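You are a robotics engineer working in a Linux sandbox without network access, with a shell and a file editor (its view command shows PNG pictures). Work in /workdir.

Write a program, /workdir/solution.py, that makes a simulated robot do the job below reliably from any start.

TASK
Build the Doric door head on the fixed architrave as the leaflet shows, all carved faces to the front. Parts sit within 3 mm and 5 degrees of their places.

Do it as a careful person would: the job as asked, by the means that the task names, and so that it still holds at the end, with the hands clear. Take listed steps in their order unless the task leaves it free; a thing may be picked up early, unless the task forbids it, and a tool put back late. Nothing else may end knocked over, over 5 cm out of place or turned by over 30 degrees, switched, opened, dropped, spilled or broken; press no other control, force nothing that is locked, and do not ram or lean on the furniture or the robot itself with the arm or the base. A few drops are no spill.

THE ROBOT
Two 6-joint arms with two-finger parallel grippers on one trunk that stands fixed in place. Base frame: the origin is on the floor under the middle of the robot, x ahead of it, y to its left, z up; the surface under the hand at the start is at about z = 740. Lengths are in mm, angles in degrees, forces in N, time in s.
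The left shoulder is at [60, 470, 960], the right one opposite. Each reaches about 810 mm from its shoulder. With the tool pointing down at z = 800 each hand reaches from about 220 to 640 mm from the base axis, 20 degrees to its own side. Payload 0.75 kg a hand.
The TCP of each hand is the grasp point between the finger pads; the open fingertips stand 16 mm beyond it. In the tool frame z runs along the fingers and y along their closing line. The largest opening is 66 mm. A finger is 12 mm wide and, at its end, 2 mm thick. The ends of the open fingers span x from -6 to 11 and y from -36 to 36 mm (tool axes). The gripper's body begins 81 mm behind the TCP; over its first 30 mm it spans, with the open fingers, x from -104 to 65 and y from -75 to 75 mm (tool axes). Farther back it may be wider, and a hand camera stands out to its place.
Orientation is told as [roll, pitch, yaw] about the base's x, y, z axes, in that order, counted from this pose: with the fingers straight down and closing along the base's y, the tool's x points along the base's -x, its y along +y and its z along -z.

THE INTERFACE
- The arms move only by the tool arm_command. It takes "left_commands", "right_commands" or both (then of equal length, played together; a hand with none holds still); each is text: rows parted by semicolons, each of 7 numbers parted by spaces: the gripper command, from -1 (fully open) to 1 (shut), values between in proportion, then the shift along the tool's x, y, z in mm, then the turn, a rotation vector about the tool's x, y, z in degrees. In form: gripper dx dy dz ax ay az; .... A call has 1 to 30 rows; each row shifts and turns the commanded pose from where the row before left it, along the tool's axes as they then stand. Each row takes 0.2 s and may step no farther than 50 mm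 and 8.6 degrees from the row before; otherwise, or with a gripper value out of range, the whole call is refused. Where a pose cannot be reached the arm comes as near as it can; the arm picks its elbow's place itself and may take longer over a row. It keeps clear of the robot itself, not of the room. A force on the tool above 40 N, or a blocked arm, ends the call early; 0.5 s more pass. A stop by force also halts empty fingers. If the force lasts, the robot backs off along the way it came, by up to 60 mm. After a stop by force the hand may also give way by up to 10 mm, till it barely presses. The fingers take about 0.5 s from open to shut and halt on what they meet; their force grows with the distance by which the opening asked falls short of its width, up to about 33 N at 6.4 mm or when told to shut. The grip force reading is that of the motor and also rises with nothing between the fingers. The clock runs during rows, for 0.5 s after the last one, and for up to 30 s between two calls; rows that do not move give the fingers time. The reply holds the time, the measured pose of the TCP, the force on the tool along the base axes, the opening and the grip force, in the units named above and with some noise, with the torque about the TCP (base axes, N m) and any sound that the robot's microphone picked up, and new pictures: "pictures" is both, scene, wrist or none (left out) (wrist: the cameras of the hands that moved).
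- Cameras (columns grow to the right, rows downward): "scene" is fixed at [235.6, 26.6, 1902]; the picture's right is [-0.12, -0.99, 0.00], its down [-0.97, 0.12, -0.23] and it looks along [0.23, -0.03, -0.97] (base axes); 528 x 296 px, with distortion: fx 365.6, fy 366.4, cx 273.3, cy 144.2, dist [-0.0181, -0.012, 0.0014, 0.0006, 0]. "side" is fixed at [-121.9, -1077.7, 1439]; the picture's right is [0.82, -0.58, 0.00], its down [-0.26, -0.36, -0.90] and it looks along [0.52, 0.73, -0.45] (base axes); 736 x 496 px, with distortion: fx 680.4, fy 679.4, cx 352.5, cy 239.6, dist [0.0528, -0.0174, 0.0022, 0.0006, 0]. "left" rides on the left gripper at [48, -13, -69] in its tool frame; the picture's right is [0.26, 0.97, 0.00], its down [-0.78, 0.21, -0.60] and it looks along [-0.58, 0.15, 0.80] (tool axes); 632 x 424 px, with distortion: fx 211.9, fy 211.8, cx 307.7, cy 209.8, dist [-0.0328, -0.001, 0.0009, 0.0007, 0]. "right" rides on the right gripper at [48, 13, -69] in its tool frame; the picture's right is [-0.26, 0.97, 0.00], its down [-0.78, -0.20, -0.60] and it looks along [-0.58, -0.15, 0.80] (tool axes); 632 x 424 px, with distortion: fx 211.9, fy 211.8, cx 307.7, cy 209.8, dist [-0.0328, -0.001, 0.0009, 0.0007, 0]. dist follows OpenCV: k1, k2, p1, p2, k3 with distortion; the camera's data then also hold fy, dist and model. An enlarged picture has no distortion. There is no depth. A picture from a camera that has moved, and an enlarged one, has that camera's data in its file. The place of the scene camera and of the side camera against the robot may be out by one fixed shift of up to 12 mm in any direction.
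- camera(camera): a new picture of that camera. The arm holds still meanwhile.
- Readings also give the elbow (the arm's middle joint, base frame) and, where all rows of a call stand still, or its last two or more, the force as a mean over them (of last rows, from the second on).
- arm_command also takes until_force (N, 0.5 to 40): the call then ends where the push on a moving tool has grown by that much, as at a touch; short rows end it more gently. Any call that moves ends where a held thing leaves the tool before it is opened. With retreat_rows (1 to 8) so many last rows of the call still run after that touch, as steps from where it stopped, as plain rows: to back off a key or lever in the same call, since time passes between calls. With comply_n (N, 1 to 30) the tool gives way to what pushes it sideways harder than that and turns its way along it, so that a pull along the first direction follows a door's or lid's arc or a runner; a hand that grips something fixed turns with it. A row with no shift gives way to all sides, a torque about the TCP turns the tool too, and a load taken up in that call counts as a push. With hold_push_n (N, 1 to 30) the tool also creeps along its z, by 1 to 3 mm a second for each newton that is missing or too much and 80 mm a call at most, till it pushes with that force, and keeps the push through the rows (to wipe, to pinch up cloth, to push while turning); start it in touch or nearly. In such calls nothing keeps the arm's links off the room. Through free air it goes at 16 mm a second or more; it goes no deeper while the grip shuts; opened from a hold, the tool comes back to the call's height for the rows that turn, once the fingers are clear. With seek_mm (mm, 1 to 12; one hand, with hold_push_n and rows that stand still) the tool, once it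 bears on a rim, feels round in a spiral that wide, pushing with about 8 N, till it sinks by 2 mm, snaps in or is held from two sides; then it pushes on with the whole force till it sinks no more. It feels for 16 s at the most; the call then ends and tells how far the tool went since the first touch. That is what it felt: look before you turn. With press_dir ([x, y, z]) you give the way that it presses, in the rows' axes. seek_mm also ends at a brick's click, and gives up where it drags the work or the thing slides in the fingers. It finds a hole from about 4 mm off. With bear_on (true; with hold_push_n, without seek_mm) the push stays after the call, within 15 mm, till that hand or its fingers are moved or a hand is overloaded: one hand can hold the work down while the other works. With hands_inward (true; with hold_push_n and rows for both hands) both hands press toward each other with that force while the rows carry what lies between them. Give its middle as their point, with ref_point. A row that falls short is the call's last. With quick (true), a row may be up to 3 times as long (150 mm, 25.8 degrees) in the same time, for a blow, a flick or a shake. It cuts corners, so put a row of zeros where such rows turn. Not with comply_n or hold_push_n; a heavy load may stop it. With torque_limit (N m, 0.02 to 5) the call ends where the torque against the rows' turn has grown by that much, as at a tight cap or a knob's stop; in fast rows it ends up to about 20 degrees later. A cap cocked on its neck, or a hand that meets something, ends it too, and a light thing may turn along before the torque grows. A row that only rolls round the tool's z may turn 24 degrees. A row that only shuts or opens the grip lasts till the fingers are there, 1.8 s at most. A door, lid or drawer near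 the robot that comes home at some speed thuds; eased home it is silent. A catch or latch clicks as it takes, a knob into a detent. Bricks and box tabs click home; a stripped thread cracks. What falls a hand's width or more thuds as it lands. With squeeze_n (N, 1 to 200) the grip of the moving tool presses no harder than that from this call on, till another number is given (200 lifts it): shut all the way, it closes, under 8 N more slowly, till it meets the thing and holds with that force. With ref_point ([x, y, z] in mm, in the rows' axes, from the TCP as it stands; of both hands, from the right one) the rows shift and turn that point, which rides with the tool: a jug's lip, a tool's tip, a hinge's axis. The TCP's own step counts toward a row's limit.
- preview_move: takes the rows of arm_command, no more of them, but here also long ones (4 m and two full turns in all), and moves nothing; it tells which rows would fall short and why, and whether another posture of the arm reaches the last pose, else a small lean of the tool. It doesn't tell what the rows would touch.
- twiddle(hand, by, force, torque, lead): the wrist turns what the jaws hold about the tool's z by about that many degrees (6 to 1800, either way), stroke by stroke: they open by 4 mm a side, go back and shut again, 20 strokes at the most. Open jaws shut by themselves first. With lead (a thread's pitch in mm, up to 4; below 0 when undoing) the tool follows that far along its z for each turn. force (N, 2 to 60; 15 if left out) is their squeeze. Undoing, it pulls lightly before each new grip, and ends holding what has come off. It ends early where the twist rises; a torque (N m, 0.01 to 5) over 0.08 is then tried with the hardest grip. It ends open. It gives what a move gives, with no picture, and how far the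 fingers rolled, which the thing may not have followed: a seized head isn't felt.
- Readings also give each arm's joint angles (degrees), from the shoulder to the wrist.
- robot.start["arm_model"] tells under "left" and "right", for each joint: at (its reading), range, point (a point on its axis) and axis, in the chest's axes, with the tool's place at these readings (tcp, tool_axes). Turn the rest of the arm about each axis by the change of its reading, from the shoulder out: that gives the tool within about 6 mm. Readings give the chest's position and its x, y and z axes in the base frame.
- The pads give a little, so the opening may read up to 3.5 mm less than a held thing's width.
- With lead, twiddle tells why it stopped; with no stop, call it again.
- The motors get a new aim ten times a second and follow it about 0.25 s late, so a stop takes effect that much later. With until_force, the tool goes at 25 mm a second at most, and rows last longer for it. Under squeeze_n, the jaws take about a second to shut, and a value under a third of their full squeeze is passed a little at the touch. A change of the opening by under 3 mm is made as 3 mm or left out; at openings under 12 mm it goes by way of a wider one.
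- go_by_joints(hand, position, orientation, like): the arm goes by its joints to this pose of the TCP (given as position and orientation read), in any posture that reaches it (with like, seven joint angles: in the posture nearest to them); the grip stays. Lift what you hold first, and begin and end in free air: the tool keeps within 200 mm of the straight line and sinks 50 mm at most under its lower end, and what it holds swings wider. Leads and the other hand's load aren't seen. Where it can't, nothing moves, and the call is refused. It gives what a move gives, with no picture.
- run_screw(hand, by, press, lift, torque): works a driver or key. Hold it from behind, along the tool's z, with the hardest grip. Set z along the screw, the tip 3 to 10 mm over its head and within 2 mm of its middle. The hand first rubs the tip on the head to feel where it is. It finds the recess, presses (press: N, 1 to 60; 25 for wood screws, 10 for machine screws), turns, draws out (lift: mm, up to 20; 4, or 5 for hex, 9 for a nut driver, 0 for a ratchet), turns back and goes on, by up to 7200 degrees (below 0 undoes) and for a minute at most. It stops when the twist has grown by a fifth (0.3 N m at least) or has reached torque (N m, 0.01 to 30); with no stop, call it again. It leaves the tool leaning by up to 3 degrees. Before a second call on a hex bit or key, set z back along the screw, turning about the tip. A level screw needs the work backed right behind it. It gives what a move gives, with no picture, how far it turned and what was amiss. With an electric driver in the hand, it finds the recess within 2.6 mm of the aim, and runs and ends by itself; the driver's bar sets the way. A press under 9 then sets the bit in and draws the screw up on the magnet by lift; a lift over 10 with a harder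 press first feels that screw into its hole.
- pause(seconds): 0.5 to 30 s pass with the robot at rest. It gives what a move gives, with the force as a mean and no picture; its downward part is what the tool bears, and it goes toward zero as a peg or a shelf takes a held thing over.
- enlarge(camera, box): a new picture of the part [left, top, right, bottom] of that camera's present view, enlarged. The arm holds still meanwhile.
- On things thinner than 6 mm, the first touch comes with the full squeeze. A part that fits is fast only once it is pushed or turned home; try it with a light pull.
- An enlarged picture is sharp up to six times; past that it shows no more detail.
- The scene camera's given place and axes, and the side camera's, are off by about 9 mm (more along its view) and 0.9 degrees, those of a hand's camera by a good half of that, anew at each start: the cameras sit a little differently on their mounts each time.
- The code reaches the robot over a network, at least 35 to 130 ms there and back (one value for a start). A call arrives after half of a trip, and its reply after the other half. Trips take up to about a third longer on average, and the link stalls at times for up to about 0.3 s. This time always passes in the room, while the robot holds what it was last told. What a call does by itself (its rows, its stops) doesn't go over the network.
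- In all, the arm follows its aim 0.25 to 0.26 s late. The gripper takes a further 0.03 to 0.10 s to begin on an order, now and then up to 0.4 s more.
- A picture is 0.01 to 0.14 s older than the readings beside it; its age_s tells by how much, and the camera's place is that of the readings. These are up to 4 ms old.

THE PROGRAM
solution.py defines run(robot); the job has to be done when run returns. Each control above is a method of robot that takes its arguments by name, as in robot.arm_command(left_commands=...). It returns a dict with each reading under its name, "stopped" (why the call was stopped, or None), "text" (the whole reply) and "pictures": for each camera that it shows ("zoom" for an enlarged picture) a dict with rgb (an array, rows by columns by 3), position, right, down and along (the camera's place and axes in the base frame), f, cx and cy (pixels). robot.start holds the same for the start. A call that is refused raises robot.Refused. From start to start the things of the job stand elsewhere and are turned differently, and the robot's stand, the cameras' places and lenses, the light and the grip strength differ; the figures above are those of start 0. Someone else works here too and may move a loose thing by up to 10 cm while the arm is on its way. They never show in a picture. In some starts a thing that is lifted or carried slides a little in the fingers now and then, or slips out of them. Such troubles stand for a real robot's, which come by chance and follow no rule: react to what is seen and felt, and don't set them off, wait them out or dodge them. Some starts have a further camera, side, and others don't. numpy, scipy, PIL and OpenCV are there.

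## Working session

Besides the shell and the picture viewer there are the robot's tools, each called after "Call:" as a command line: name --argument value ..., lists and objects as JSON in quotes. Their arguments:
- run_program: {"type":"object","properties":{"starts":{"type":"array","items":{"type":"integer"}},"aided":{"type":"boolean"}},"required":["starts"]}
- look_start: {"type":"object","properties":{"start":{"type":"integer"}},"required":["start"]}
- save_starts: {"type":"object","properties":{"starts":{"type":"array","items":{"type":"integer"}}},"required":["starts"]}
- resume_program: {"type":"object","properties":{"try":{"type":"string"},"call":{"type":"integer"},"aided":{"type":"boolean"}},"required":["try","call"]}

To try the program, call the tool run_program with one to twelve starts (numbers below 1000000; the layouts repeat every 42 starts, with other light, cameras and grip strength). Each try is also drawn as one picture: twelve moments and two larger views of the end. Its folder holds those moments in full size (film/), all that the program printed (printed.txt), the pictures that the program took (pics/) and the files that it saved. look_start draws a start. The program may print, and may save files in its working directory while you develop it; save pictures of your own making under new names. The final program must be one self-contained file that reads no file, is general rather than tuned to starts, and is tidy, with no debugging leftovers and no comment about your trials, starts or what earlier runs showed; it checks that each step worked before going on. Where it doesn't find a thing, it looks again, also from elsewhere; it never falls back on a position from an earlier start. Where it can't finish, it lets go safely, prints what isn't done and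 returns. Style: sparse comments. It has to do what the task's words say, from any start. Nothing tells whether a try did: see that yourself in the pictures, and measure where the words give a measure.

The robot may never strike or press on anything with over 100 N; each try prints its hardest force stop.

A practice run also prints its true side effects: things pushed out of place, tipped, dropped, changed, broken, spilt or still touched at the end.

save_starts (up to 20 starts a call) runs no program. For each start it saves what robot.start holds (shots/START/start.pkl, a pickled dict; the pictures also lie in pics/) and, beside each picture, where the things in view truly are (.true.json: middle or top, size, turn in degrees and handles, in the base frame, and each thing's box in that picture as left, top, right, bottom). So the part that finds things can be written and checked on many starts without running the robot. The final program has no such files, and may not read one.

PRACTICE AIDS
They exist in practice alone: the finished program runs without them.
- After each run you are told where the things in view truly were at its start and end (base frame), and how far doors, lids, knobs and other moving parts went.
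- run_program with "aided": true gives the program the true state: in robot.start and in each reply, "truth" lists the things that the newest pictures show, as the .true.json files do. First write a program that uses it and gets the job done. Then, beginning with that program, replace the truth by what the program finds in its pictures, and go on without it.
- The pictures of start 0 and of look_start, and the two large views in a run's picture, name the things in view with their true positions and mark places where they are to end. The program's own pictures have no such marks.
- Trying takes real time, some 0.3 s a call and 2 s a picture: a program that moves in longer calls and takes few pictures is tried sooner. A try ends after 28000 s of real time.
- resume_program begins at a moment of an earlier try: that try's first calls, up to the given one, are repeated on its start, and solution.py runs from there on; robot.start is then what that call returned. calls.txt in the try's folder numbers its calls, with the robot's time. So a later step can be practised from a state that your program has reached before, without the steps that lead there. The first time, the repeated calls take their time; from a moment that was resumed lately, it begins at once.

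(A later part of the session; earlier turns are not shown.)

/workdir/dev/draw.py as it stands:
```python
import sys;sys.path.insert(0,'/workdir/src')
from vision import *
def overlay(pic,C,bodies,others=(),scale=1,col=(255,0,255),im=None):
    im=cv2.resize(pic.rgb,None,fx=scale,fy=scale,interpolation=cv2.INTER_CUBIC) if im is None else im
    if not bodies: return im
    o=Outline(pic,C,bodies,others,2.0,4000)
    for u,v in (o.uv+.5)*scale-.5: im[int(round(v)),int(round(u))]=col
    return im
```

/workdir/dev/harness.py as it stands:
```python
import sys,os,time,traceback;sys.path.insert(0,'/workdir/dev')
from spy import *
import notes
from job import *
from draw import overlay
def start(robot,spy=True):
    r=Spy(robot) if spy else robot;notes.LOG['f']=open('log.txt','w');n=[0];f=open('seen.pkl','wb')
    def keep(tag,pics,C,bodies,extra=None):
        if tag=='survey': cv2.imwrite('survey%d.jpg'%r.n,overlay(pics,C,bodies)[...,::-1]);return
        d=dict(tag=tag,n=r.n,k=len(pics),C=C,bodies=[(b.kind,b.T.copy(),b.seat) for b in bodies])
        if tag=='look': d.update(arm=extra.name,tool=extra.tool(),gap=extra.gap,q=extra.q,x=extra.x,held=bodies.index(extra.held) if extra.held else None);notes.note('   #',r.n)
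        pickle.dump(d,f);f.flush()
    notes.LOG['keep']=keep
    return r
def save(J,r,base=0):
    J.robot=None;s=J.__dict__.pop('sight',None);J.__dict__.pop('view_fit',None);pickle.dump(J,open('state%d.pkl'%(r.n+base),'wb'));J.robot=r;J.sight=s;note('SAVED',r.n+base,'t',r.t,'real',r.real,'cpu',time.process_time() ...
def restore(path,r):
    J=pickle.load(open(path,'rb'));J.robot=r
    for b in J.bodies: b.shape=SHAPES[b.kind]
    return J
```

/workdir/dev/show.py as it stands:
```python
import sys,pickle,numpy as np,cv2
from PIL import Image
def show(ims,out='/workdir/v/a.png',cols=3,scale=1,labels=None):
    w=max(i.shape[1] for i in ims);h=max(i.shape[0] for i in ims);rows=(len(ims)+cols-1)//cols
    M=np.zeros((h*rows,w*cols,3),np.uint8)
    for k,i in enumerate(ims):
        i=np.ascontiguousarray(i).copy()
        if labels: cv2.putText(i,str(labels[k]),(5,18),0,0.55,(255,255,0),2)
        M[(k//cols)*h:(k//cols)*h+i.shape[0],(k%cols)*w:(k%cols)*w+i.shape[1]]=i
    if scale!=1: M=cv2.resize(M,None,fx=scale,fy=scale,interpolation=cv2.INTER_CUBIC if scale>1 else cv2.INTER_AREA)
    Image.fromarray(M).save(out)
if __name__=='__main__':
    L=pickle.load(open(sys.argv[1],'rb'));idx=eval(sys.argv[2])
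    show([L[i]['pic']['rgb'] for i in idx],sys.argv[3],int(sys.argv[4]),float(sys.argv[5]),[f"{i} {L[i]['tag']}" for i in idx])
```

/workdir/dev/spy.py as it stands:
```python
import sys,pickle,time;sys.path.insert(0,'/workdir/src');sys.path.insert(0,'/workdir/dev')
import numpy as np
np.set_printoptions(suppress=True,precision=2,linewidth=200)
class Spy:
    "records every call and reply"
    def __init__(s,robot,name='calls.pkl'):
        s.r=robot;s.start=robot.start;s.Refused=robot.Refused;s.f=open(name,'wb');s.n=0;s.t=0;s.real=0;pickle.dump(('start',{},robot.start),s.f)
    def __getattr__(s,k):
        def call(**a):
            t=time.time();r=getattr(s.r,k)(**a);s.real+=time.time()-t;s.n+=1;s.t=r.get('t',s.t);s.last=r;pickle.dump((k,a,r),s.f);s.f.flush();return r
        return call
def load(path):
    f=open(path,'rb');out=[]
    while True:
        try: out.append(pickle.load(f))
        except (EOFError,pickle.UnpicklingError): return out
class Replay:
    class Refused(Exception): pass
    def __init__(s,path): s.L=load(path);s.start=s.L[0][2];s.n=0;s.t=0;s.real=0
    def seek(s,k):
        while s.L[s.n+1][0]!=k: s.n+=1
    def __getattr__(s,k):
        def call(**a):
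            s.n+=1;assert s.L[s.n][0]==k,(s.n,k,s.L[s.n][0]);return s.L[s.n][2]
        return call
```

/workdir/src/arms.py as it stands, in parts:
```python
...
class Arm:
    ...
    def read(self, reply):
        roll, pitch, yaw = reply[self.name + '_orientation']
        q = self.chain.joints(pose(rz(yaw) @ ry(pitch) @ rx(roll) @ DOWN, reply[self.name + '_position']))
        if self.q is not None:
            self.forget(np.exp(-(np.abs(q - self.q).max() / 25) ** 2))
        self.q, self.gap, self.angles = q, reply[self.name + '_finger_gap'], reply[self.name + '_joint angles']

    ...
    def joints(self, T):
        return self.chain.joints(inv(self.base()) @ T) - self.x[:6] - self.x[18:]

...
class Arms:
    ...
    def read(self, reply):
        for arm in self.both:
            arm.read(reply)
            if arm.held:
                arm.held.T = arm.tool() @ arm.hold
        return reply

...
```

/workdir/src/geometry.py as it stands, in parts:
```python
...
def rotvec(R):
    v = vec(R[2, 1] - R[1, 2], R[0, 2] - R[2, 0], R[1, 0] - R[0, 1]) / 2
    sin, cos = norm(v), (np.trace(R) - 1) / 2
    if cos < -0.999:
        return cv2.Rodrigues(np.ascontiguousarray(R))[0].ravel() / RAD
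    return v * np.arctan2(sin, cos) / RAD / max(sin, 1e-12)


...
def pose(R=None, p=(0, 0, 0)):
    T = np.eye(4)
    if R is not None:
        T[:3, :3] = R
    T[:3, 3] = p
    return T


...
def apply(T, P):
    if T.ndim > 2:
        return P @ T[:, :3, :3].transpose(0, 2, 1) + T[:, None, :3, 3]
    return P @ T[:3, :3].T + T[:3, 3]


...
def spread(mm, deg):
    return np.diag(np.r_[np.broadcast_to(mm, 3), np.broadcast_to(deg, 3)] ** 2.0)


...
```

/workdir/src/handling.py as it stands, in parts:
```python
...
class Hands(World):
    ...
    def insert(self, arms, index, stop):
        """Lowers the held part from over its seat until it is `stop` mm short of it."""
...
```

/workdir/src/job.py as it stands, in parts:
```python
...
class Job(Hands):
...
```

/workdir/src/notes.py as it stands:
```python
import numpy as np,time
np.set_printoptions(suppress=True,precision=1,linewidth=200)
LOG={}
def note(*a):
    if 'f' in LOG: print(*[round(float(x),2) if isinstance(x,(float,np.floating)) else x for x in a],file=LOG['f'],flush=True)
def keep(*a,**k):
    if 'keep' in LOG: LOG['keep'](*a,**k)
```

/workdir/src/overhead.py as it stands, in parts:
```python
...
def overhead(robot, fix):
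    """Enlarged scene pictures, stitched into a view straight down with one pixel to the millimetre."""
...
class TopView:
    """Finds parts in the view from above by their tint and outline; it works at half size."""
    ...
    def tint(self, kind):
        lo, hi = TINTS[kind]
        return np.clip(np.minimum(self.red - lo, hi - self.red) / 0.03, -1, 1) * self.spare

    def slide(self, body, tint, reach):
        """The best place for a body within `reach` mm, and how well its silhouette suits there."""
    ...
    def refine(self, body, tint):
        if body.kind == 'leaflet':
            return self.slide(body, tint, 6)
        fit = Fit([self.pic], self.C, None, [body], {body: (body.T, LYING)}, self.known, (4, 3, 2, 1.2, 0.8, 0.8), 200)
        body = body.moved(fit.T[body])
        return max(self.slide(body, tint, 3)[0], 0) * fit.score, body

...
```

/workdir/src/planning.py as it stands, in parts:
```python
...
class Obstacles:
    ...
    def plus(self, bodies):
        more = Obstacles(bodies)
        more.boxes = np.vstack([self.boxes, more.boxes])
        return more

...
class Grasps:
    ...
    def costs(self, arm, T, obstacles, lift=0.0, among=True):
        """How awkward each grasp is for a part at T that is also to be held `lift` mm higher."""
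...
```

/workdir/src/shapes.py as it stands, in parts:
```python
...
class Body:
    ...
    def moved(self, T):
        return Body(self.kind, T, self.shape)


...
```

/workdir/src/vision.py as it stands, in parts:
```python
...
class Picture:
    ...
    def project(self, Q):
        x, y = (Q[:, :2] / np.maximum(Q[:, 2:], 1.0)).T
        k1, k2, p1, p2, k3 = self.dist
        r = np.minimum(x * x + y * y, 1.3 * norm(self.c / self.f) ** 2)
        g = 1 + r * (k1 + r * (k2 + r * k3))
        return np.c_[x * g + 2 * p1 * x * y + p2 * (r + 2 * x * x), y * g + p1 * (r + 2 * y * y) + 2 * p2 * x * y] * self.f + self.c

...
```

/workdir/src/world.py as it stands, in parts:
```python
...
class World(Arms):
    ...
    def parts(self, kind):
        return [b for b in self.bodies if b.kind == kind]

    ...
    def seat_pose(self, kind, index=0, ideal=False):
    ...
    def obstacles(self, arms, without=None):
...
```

```bash
cd /workdir; cat > dev/small.py <<'E'
import sys;sys.path.insert(0,'/workdir/dev')
from harness import *
np.set_printoptions(suppress=True,precision=2,linewidth=200,formatter={'float':lambda x:'%5.2f'%x})
st=pickle.load(open('/workdir/shots/0/start.pkl','rb'))
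def moves(path,name):
    L=load(path);arm=Arm(name,L[0][2] if 'arm_model' in L[0][2] and name in L[0][2]['pictures'] else st);aim=None;out=[]
    for n,(k,a,r) in enumerate(L[1:],1):
        if k=='go_by_joints' and a['hand']==name:
            o=a['orientation'];aim=pose(rz(o[2])@ry(o[1])@rx(o[0])@DOWN,a['position']);arm.read(r)
        elif k=='arm_command' and name+'_commands' in a and aim is not None:
            u0,q0=arm.chain.joints(aim),arm.q.copy();rows=[np.array(x.split(),float) for x in a[name+'_commands'].split(';')]
            for w in rows: aim=aim@pose(rot(w[4:]),w[1:4])
            arm.read(r);out.append((n,len(rows),u0,arm.chain.joints(aim),q0,arm.q.copy(),arm.sag(arm.q)))
    return out
if __name__=='__main__':
    for n,k,u0,u1,q0,q1,sag in moves(sys.argv[1],sys.argv[2]):
        if int(sys.argv[3])<=n<=int(sys.argv[4]): print('%3d %2d'%(n,k),'du',np.clip(u1-u0,-9,9),'dq',np.clip(q1-q0,-9,9),'lag',u1-q1-sag,'elbow %.0f'%q1[2])
E
python dev/small.py runs/014_start10/calls.pkl right 50 125
```

```text
 52 24 du [-9.00  9.00 -9.00 -6.00 -9.00  9.00] dq [-9.00  9.00 -9.00 -6.29 -9.00  9.00] lag [-0.04  0.59 -0.33  0.21 -0.11 -0.03] elbow 98
 54  8 du [ 0.72  5.04  3.12 -0.63 -8.31  1.16] dq [ 0.29  4.79  2.69 -0.22 -8.13  0.74] lag [ 0.40  0.86  0.06 -0.20 -0.30  0.39] elbow 101
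 55  2 du [ 0.09  0.12  0.00 -0.20 -0.45  0.17] dq [ 0.20  0.28  0.05 -0.37 -0.78  0.70] lag [ 0.30  0.70  0.00 -0.03  0.03 -0.14] elbow 101
 56  3 du [ 0.00  0.00  0.00  0.00  0.00  0.00] dq [ 0.01  0.02  0.03 -0.14 -0.01  0.12] lag [ 0.29  0.67 -0.03  0.11  0.03 -0.26] elbow 101
 57  6 du [-0.00 -5.14 -1.58  0.74  4.66 -0.81] dq [ 0.08 -3.68 -1.19  0.54  4.75 -0.81] lag [ 0.21 -0.81 -0.38  0.31 -0.06 -0.26] elbow 100
 59 13 du [ 9.00  9.00 -9.00  0.44  9.00  3.69] dq [ 9.00  9.00 -9.00  0.93  9.00  3.25] lag [ 0.19  0.87 -0.15 -0.18  0.01  0.18] elbow 57
 62  3 du [-0.37  0.73  0.66  0.46 -1.33  0.06] dq [-0.00  0.44  0.64  0.06 -1.25  0.27] lag [-0.19  1.17 -0.13  0.22 -0.07 -0.04] elbow 57
 63  2 du [-0.08  0.25  0.00 -0.00 -0.05 -0.36] dq [-0.11  0.37  0.11  0.08 -0.06 -0.29] lag [-0.15  1.06 -0.25  0.15 -0.06 -0.10] elbow 57
 66  2 du [-0.03  0.14 -0.23  0.01 -0.01 -0.01] dq [-0.04  0.42 -0.33  0.03  0.13 -0.04] lag [-0.14  0.78 -0.14  0.13 -0.20 -0.07] elbow 57
 67  2 du [-0.00 -1.91 -0.00  0.00 -0.04 -0.00] dq [ 0.01 -0.05 -0.04  0.09  0.04 -0.03] lag [-0.15 -1.08 -0.11  0.04 -0.28 -0.04] elbow 57
 68  2 du [-0.00 -0.17 -0.00 -0.44 -0.04  0.27] dq [-0.01 -0.29 -0.24 -0.15 -0.20  0.29] lag [-0.14 -0.97  0.13 -0.25 -0.12 -0.06] elbow 57
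 69  2 du [-0.00  0.00  0.34  0.43 -0.00 -0.41] dq [ 0.02 -0.44  0.90 -0.05 -0.32  0.08] lag [-0.16 -0.53 -0.43  0.24  0.20 -0.55] elbow 58
 70  3 du [-0.00  0.00  1.96 -0.00 -2.45 -0.03] dq [-0.01  0.02  1.84  0.13 -2.32 -0.48] lag [-0.15 -0.55 -0.31  0.11  0.07 -0.10] elbow 59
 71  4 du [-0.01  3.14 -1.19 -0.44 -0.27  0.65] dq [ 0.07  1.11 -0.57 -0.11 -0.14  0.55] lag [-0.23  1.48 -0.93 -0.23 -0.06 -0.01] elbow 59
 72  1 du [ 0.23 -1.48  0.93  0.23  0.06  0.01] dq [ 0.06  0.00 -0.01 -0.18  0.11  0.03] lag [-0.06 -0.00  0.01  0.18 -0.11 -0.03] elbow 59
 73  3 du [ 0.00  0.00  0.00  0.00  0.00  0.00] dq [-0.08 -0.02  0.13  0.43 -0.24 -0.24] lag [ 0.02  0.02 -0.12 -0.26  0.14  0.21] elbow 59
 74  7 du [-0.18 -3.24 -5.10  0.65  7.24 -0.95] dq [-0.01 -2.27 -4.95  0.33  7.36 -0.72] lag [-0.14 -0.96 -0.26  0.06  0.02 -0.02] elbow 54
 76 13 du [ 6.46 -9.00  9.00 -9.00 -9.00  9.00] dq [ 6.07 -9.00  9.00 -9.00 -9.00  9.00] lag [ 0.25  0.85  0.08 -0.32 -0.01  0.43] elbow 122
 78  8 du [ 0.18  8.56  1.35 -9.00 -6.63  9.00] dq [ 0.28  8.69  1.13 -9.00 -6.57  9.00] lag [ 0.15  0.78  0.23 -0.51 -0.07  0.42] elbow 123
 79  3 du [ 0.00  0.00  0.00  0.00  0.00  0.00] dq [-0.02  0.05 -0.09  0.29  0.08 -0.12] lag [ 0.17  0.73  0.33 -0.80 -0.15  0.54] elbow 123
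 80  6 du [-0.32 -6.37 -1.32  7.51  3.56 -8.41] dq [ 0.11 -4.95 -0.42  6.97  3.28 -7.73] lag [-0.26 -0.72 -0.54 -0.25  0.13 -0.15] elbow 123
 82 17 du [ 7.30  9.00 -9.00  9.00  9.00 -9.00] dq [ 6.82  9.00 -9.00  9.00  9.00 -9.00] lag [ 0.22  0.72  0.04 -0.30 -0.07  0.03] elbow 50
 85  3 du [ 0.17  0.54  0.84  0.53 -1.36  0.39] dq [ 0.08  0.22  0.92  0.28 -1.32  0.41] lag [ 0.31  1.03 -0.04 -0.05 -0.10  0.02] elbow 51
 86  2 du [ 0.00  0.22  0.00  0.08 -0.11 -0.36] dq [-0.01  0.09  0.21  0.08 -0.43 -0.12] lag [ 0.32  1.16 -0.25 -0.04  0.21 -0.22] elbow 51
 89  2 du [ 0.02  0.23 -0.12  0.00  0.11 -0.01] dq [ 0.04  0.51 -0.02  0.18  0.21 -0.15] lag [ 0.30  0.89 -0.35 -0.22  0.11 -0.07] elbow 51
 90  2 du [-0.00 -0.00 -1.17 -0.44  0.57 -0.00] dq [-0.00  0.15 -0.99 -0.15  0.67 -0.21] lag [ 0.30  0.74 -0.52 -0.51  0.00  0.13] elbow 50
 91  2 du [ 0.00  0.00 -0.00  0.47  0.04  0.32] dq [ 0.03  0.04 -0.42 -0.05  0.34  0.02] lag [ 0.26  0.70 -0.10  0.02 -0.29  0.44] elbow 50
 92  2 du [ 0.00  0.10  0.00  0.15  0.10  0.04] dq [ 0.02 -0.01  0.04  0.29 -0.20  0.24] lag [ 0.24  0.81 -0.15 -0.13  0.01  0.24] elbow 50
 93  3 du [-0.00  0.95 -0.13 -0.63 -0.00  0.14] dq [ 0.06  0.91  0.06 -0.43 -0.16  0.16] lag [ 0.17  0.85 -0.34 -0.32  0.17  0.22] elbow 50
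 94  4 du [-0.29 -1.76  3.12 -0.72 -3.17  1.35] dq [-0.06 -0.54  2.75 -0.60 -2.96  1.19] lag [-0.06 -0.38  0.03 -0.44 -0.03  0.38] elbow 53
 95  1 du [ 0.06  0.38 -0.03  0.44  0.03 -0.38] dq [ 0.00 -0.06  0.16 -0.09 -0.20  0.17] lag [-0.00  0.06 -0.16  0.09  0.20 -0.17] elbow 53
 96  3 du [ 0.00  0.00  0.00  0.00  0.00  0.00] dq [ 0.03  0.03 -0.07 -0.03  0.09 -0.06] lag [-0.03  0.03 -0.09  0.12  0.10 -0.11] elbow 53
 97  7 du [-0.14 -3.43 -4.67  1.69  6.47 -3.17] dq [-0.08 -2.71 -4.11  1.65  6.34 -3.13] lag [-0.09 -0.69 -0.64  0.16  0.23 -0.15] elbow 49
 99 23 du [-9.00 -7.44  9.00  9.00  7.48  9.00] dq [-9.00 -9.00  9.00  9.00  7.73  9.00] lag [-0.16  1.31 -0.10  0.04 -0.03 -0.19] elbow 71
101 11 du [-0.03  6.94  2.74 -0.57 -9.00 -0.28] dq [-0.07  7.14  2.77 -0.54 -9.00 -0.26] lag [-0.12  1.14 -0.16  0.02  0.14 -0.21] elbow 74
102  2 du [ 0.00 -0.00 -0.94  0.72  0.61  0.30] dq [-0.05  0.21 -0.73  0.60  0.64 -0.14] lag [-0.08  0.93 -0.37  0.14  0.11  0.23] elbow 73
103  3 du [ 0.00  0.00  0.00  0.00  0.00  0.00] dq [-0.00  0.02 -0.04  0.00  0.02  0.19] lag [-0.07  0.91 -0.33  0.14  0.09  0.03] elbow 73
104  6 du [-0.02 -4.60 -0.77 -0.01  3.68  0.22] dq [-0.05 -2.83 -0.59  0.03  3.52  0.13] lag [-0.04 -0.86 -0.50  0.10  0.25  0.13] elbow 73
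106 30 du [ 9.00 -9.00 -8.13 -0.60  9.00 -9.00] dq [ 9.00 -9.00 -8.40 -0.49  9.00 -9.00] lag [ 0.18 -0.62 -0.19 -0.02 -0.01 -0.33] elbow 64
107 16 du [ 9.00  9.00  9.00 -0.04 -9.00 -9.00] dq [ 9.00  8.33  9.00 -0.02 -9.00 -9.00] lag [ 0.04  1.02 -0.02 -0.04  0.07 -0.35] elbow 75
109  3 du [-0.31  2.12  0.29  0.53 -2.41  0.10] dq [ 0.06  2.08  0.35  0.21 -2.32  0.08] lag [-0.33  1.07 -0.09  0.28 -0.01 -0.34] elbow 76
110  5 du [-0.09  0.99  0.06 -0.40 -1.16  0.24] dq [-0.23  0.63  0.04  0.09 -0.73 -0.27] lag [-0.19  1.43 -0.08 -0.21 -0.44  0.18] elbow 76
111  1 du [ 0.19 -1.43  0.08  0.22  0.44 -0.18] dq [-0.01  0.01 -0.01 -0.00  0.01 -0.01] lag [ 0.01 -0.01  0.01  0.00 -0.01  0.01] elbow 76
112  3 du [ 0.00  0.00  0.00  0.00  0.00  0.00] dq [-0.01 -0.01 -0.02  0.00  0.03 -0.01] lag [ 0.02  0.01  0.03  0.00 -0.04  0.02] elbow 76
113  9 du [-0.23 -6.87 -2.75 -0.02  8.58 -0.17] dq [-0.10 -6.23 -1.96 -0.04  8.11 -0.14] lag [-0.10 -0.67 -0.73  0.02  0.44 -0.01] elbow 74
115 13 du [ 9.00 -9.00  9.00  0.59 -1.79  9.00] dq [ 9.00 -9.00  9.00  0.52 -1.25  9.00] lag [ 0.45 -0.47  0.21  0.09 -0.10  0.35] elbow 125
```

```bash
cd /workdir; cat > /tmp/a.py <<'E'
import sys;sys.path.insert(0,'/workdir/dev')
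from harness import *
from show import show
ims=[]
for d in ('013_start5','010_start9','013_start10','010_start0'):
    r=Replay('/workdir/runs/%s/calls.pkl'%d);J=Job(r);r.seek('camera');pic=overhead(r,np.eye(4))
    T=[T for k,T in pickle.load(open('/workdir/runs/%s/bodies.pkl'%d,'rb')) if k=='crown'][0]
    u,v=pic.project(apply(inv(pic.given),T[:3,3][None]))[0].astype(int)
    ims.append(cv2.resize(pic.rgb[max(v-260,0):v+260,u-90:u+90],None,fx=1.7,fy=1.7,interpolation=cv2.INTER_CUBIC));print(T[:3,3],pic.given[:3,3])
show(ims,cols=4)
E
python /tmp/a.py
```

```text
[599.3 448.5 740. ] [ 210.2 -147.4 1987. ]
[716.8 452.  740. ] [  83.  -368.8 2229. ]
[634.1 490.2 740. ] [ 314.  -257.6 1860.7]
[582.1 464.1 740. ] [ 235.6   26.6 1902. ]
```

View /workdir/v/a.png

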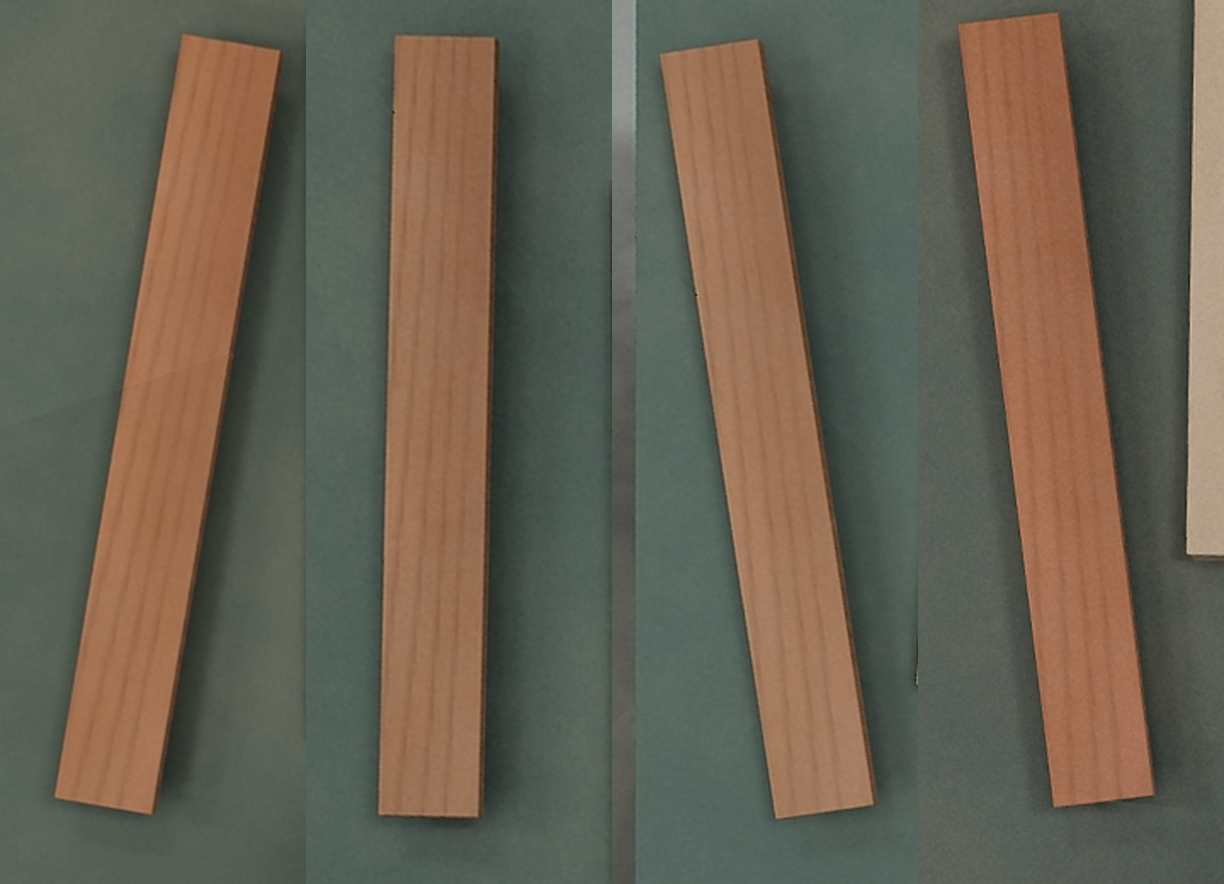

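```bash
cd /workdir; cat > /tmp/a.py <<'E'
import sys;sys.path.insert(0,'/workdir/dev')
from harness import *
from show import show
ims=[]
for d in ('013_start5','010_start9','013_start10','010_start0'):
    r=Replay('/workdir/runs/%s/calls.pkl'%d);J=Job(r);r.seek('camera');pic=overhead(r,np.eye(4))
    T=[T for k,T in pickle.load(open('/workdir/runs/%s/bodies.pkl'%d,'rb')) if k=='crown'][0]
    B=[Body(k,T) for k,T in pickle.load(open('/workdir/runs/%s/bodies.pkl'%d,'rb')) if k!='leaflet']
    C=Fit([pic],pic.given,(pic.given,spread((6,6,16),.7)),B,{},sigmas=(12,9,6,5,4,3,2,1.5,1,.8),most=150).C
    view=TopView(pic,C);t=view.tint('crown')
    for F in (np.eye(4),HALF_TURN):
        s,b=view.slide(Body('crown',T@F),t,16);s2,b2=view.refine(b,t);f=Fit([pic],C,None,[b2],{b2:(b2.T,LYING)},(),(2,1,.8));print(d,round(rotvec(b.T[:3,:3])[2]),round(s,2),round(s2,2),round(f.support),b.T[:3,3],b2.T[:3,3])
        u,v=pic.project(apply(inv(C),T[:3,3][None]))[0].astype(int)
        ims.append(overlay(pic,C,[b2],scale=3,col=(0,255,255))[3*(v+100):3*(v+250),3*(u-70):3*(u+70)])
show(ims,cols=4)
E
python /tmp/a.py
```

```text
013_start5 170 0.8 0.42 127 [599.3 450.5 740. ] [599.3 448.6 740. ]
013_start5 -10 0.95 0.38 76 [599.3 448.5 740. ] [599.3 448.6 740. ]
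010_start9 179 0.78 0.42 131 [716.8 454.  740. ] [716.8 452.  740. ]
010_start9 -1 0.95 0.39 82 [716.8 452.  740. ] [716.8 452.  740. ]
013_start10 8 0.95 0.54 144 [634.1 490.2 740. ] [634.1 490.3 740. ]
013_start10 -172 0.77 0.42 138 [634.1 492.3 740. ] [634.  490.2 740. ]
010_start0 7 0.96 0.57 153 [582.1 464.1 740. ] [582.1 464.1 740. ]
010_start0 -173 0.85 0.29 57 [582.1 464.1 740. ] [582.2 463.8 740. ]
```

View /workdir/v/a.png

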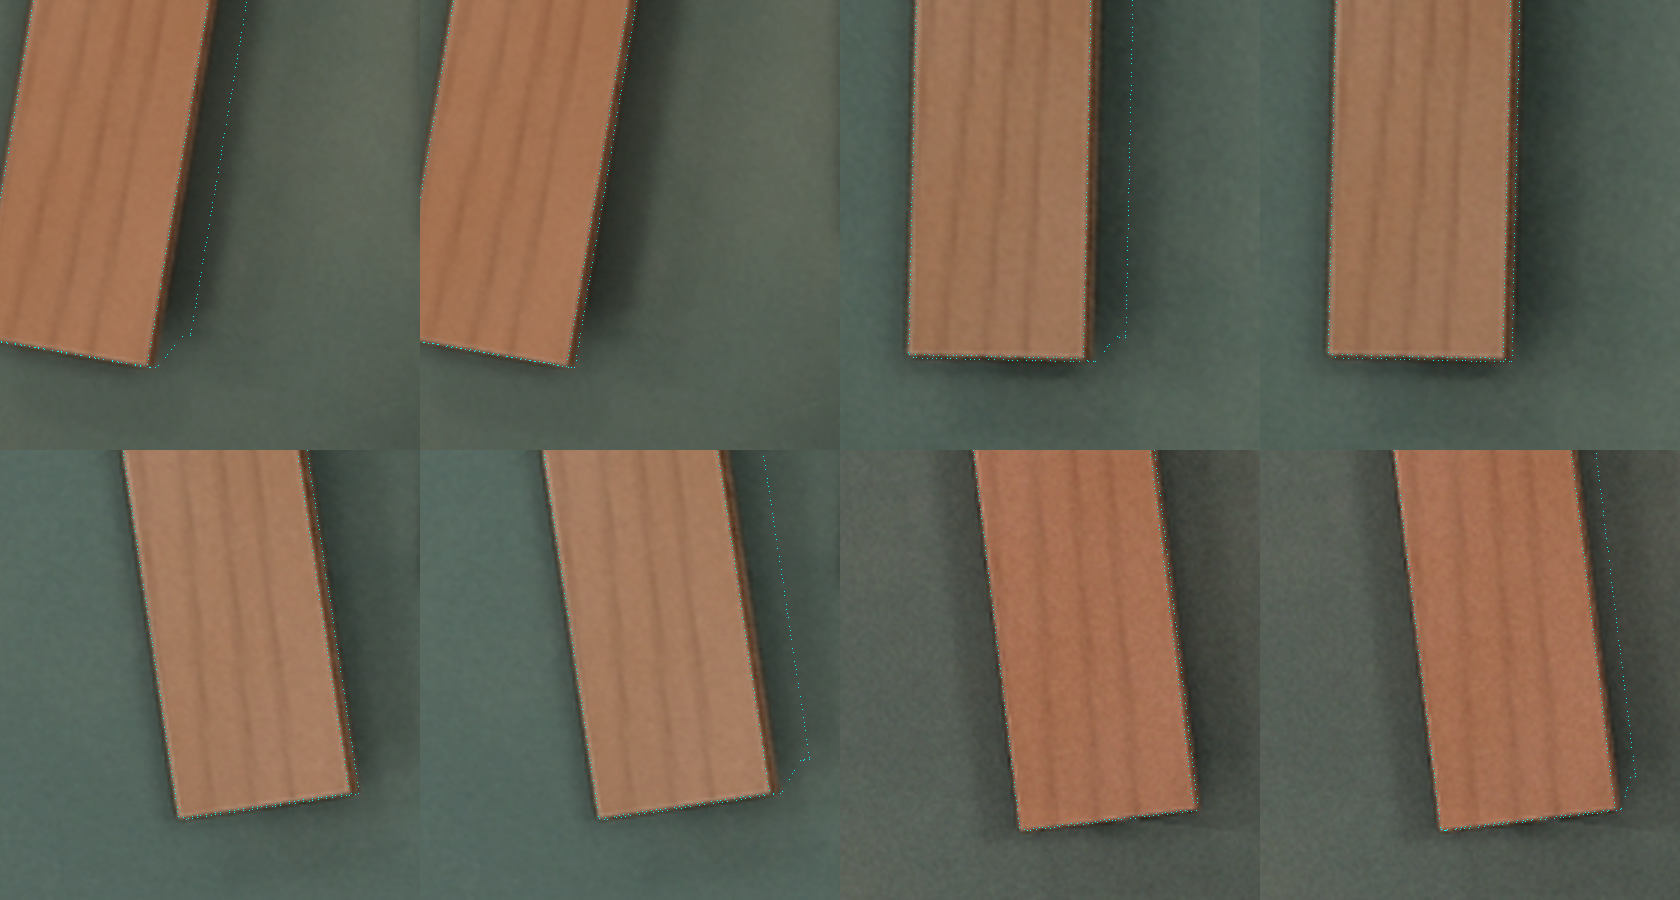

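```bash
cd /workdir; cat > dev/offline.py <<'E'
import sys;sys.path.insert(0,'/workdir/dev')
from harness import *
import json
class R0: start=pickle.load(open('/workdir/shots/0/start.pkl','rb'))
def world(fx,fy,upto=None,d='010_start0'):
    J=Job(R0);J.bodies=[Body(k,T) for k,T in pickle.load(open('/workdir/runs/%s/bodies.pkl'%d,'rb'))];J.frame=J.parts('architrave')[0]
    if fx: J.frame.T=pose(rz(-90),(fx,fy,740))
    for k in COUNTS:
        if k==upto: break
        for i,b in enumerate(J.parts(k)): b.T=J.seat_pose(k,i);b.seat=i
    return J
E
cat > /tmp/a.py <<'E'
import sys;sys.path.insert(0,'/workdir/dev')
from offline import *
for fx,fy in ((570,-30),(595,-120),(595,30),(540,30)):
  for kind in ('band','crown'):
    J=world(fx,fy,kind);b=J.parts(kind)[0];G=END_GRASPS[kind];O=J.obstacles(J.both,b);S=J.seat_pose(kind);T=pose(rz(-90),(275,fy,740))
    for arm in J.both:
        c=G.costs(arm,S,O.plus([b.moved(S)]),24);c2=G.costs(arm,T,O.plus([b.moved(T)]),40);tools=S@G.T
        for low in (0,1):
            m=np.where((tools[:,2,0]<0)==low,c+c2,np.inf);m[np.abs(tools[:,2,0])<.05]=np.inf;g=m.argmin()
            print(fx,fy,kind,arm.name[0],'low' if low else 'top','%.1f %.1f'%(c[g],c2[g]) if np.isfinite(m[g]) else None,apply(G.T[g],PAD)[0].round(),tools[g,:3,2],arm.joints(tools[g]).round(),arm.joints(T@G.T[g]).round())
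E
python /tmp/a.py
```

```text
570 -30 band l top 1.1 1.3 -187.0 [ 0.  -0.6 -0.8] [-21.  44.  60. -36.  67. -99.] [-42.  23. 134. -94.  25. -43.]
570 -30 band l low 1.1 1.7 -187.0 [ 0.  -0.6 -0.8] [-21.  44.  59. -36.  67.  81.] [-42.  23. 134. -93.  25. 136.]
570 -30 band r top 1.0 1.2 187.0 [-0.   0.5 -0.9] [16. 40. 65. 31. 69. 96.] [ 34.  18. 140.  83.  25.  46.]
570 -30 band r low 1.2 0.9 187.0 [-0.   0.2 -1. ] [ 23.  45.  51.   9.  80. -68.] [ 46.  18. 130.  16.  26. -59.]
570 -30 crown l top 1.4 1.7 -192.0 [ 0.  -0.6 -0.8] [ -21.   36.   67.  -35.   68. -100.] [-41.  24. 135. -98.  26. -38.]
570 -30 crown l low 1.4 1.6 -208.0 [ 0.  -0.3 -1. ] [-26.  40.  53. -14.  80.  65.] [-48.  21. 127. -27.  22.  66.]
570 -30 crown r top 1.2 1.4 208.0 [-0.   0.1 -1. ] [ 24.  36.  58.   5.  83. 113.] [ 45.  18. 132.   8.  27. 128.]
570 -30 crown r low 1.2 1.2 208.0 [-0.   0.1 -1. ] [ 24.  37.  57.   5.  84. -66.] [ 45.  18. 131.   8.  27. -52.]
595 -120 band l top 6.3 2.1 -187.0 [ 0.  -0.7 -0.7] [ -26.   61.   32.  -43.   70. -106.] [ -50.   31.  124. -113.   30.  -33.]
595 -120 band l low 3.1 3.6 -187.0 [ 0.  -0.8 -0.6] [-24.  59.  42. -56.  65.  85.] [ -47.   35.  126. -125.   42.  161.]
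595 -120 band r top 1.0 1.1 187.0 [-0.   0.4 -0.9] [ 8. 42. 60. 26. 75. 92.] [ 19.  13. 147.  67.  26.  46.]
595 -120 band r low 1.3 0.8 187.0 [-0.   0.1 -1. ] [ 15.  45.  51.   5.  83. -75.] [ 34.  12. 140.  10.  25. -64.]
595 -120 crown l top 2.7 2.0 -208.0 [ 0.  -0.6 -0.8] [ -26.   48.   46.  -38.   70. -108.] [ -49.   30.  125. -106.   26.  -39.]
595 -120 crown l low 2.1 3.1 -208.0 [ 0.  -0.7 -0.7] [-25.  47.  50. -44.  67.  77.] [ -48.   31.  127. -115.   32.  151.]
595 -120 crown r top 1.3 1.2 208.0 [ 0.  -0.1 -1. ] [ 18.  38.  56.  -5.  88. -72.] [ 37.  15. 139.  -8.  30. -46.]
595 -120 crown r low 1.3 1.3 172.0 [-0.   0.1 -1. ] [ 18.  38.  55.   5.  85. -73.] [ 37.  15. 138.  10.  24. -62.]
595 30 band l top 1.1 1.2 -187.0 [ 0.  -0.5 -0.9] [-15.  46.  54. -30.  73. -98.] [-34.  18. 140. -83.  25. -46.]
595 30 band l low 1.2 1.6 -187.0 [ 0.  -0.5 -0.9] [-16.  46.  53. -30.  74.  81.] [-35.  18. 140. -82.  24. 132.]
595 30 band r top 1.8 1.3 187.0 [-0.   0.6 -0.8] [ 20.  51.  48.  35.  72. 102.] [ 42.  23. 134.  94.  25.  43.]
595 30 band r low 2.0 1.7 187.0 [-0.   0.6 -0.8] [ 20.  51.  47.  34.  72. -78.] [  42.   23.  134.   93.   25. -136.]
595 30 crown l top 1.4 1.4 -208.0 [ 0.  -0.5 -0.9] [-14.  36.  64. -30.  74. -97.] [-30.  19. 143. -86.  26. -39.]
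595 30 crown l low 1.4 1.8 -208.0 [ 0.  -0.5 -0.9] [-14.  36.  63. -30.  75.  82.] [-31.  19. 142. -85.  25. 140.]
595 30 crown r top 1.4 1.7 208.0 [-0.   0.6 -0.8] [ 19.  40.  60.  35.  72. 100.] [ 38.  23. 137.  98.  27.  35.]
595 30 crown r low 1.4 2.1 208.0 [-0.   0.5 -0.9] [ 21.  41.  55.  29.  75. -75.] [  41.   22.  135.   84.   22. -128.]
540 30 band l top 1.1 0.8 -187.0 [-0.   0.1 -1. ] [-30.  44.  52.   4.  86.  60.] [-52.  22. 121.   5.  41.  35.]
540 30 band l low 0.8 0.8 -187.0 [ 0.  -0.1 -1. ] [-26.  40.  60.  -5.  78.  65.] [-48.  19. 128.  -7.  30.  48.]
540 30 band r top 1.0 1.2 187.0 [-0.   0.3 -1. ] [ 28.  43.  57.  14.  74. 115.] [ 50.  22. 124.  24.  24. 119.]
540 30 band r low 0.9 1.0 187.0 [-0.   0.3 -1. ] [ 29.  43.  56.  14.  74. -64.] [ 51.  22. 123.  23.  25. -60.]
540 30 crown l top 1.2 1.2 -208.0 [-0.   0.1 -1. ] [-29.  34.  62.   4.  86.  60.] [-49.  21. 125.   5.  37.  36.]
540 30 crown l low 1.2 1.2 -208.0 [ 0.  -0.1 -1. ] [-26.  30.  69.  -5.  79.  65.] [-45.  18. 131.  -8.  27.  52.]
540 30 crown r top 1.3 1.5 208.0 [-0.   0.2 -1. ] [ 29.  34.  62.   9.  79. 118.] [ 50.  22. 125.  15.  26. 127.]
540 30 crown r low 1.2 1.2 208.0 [-0.   0.2 -1. ] [ 30.  35.  61.   9.  79. -62.] [ 50.  22. 124.  14.  27. -52.]
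```

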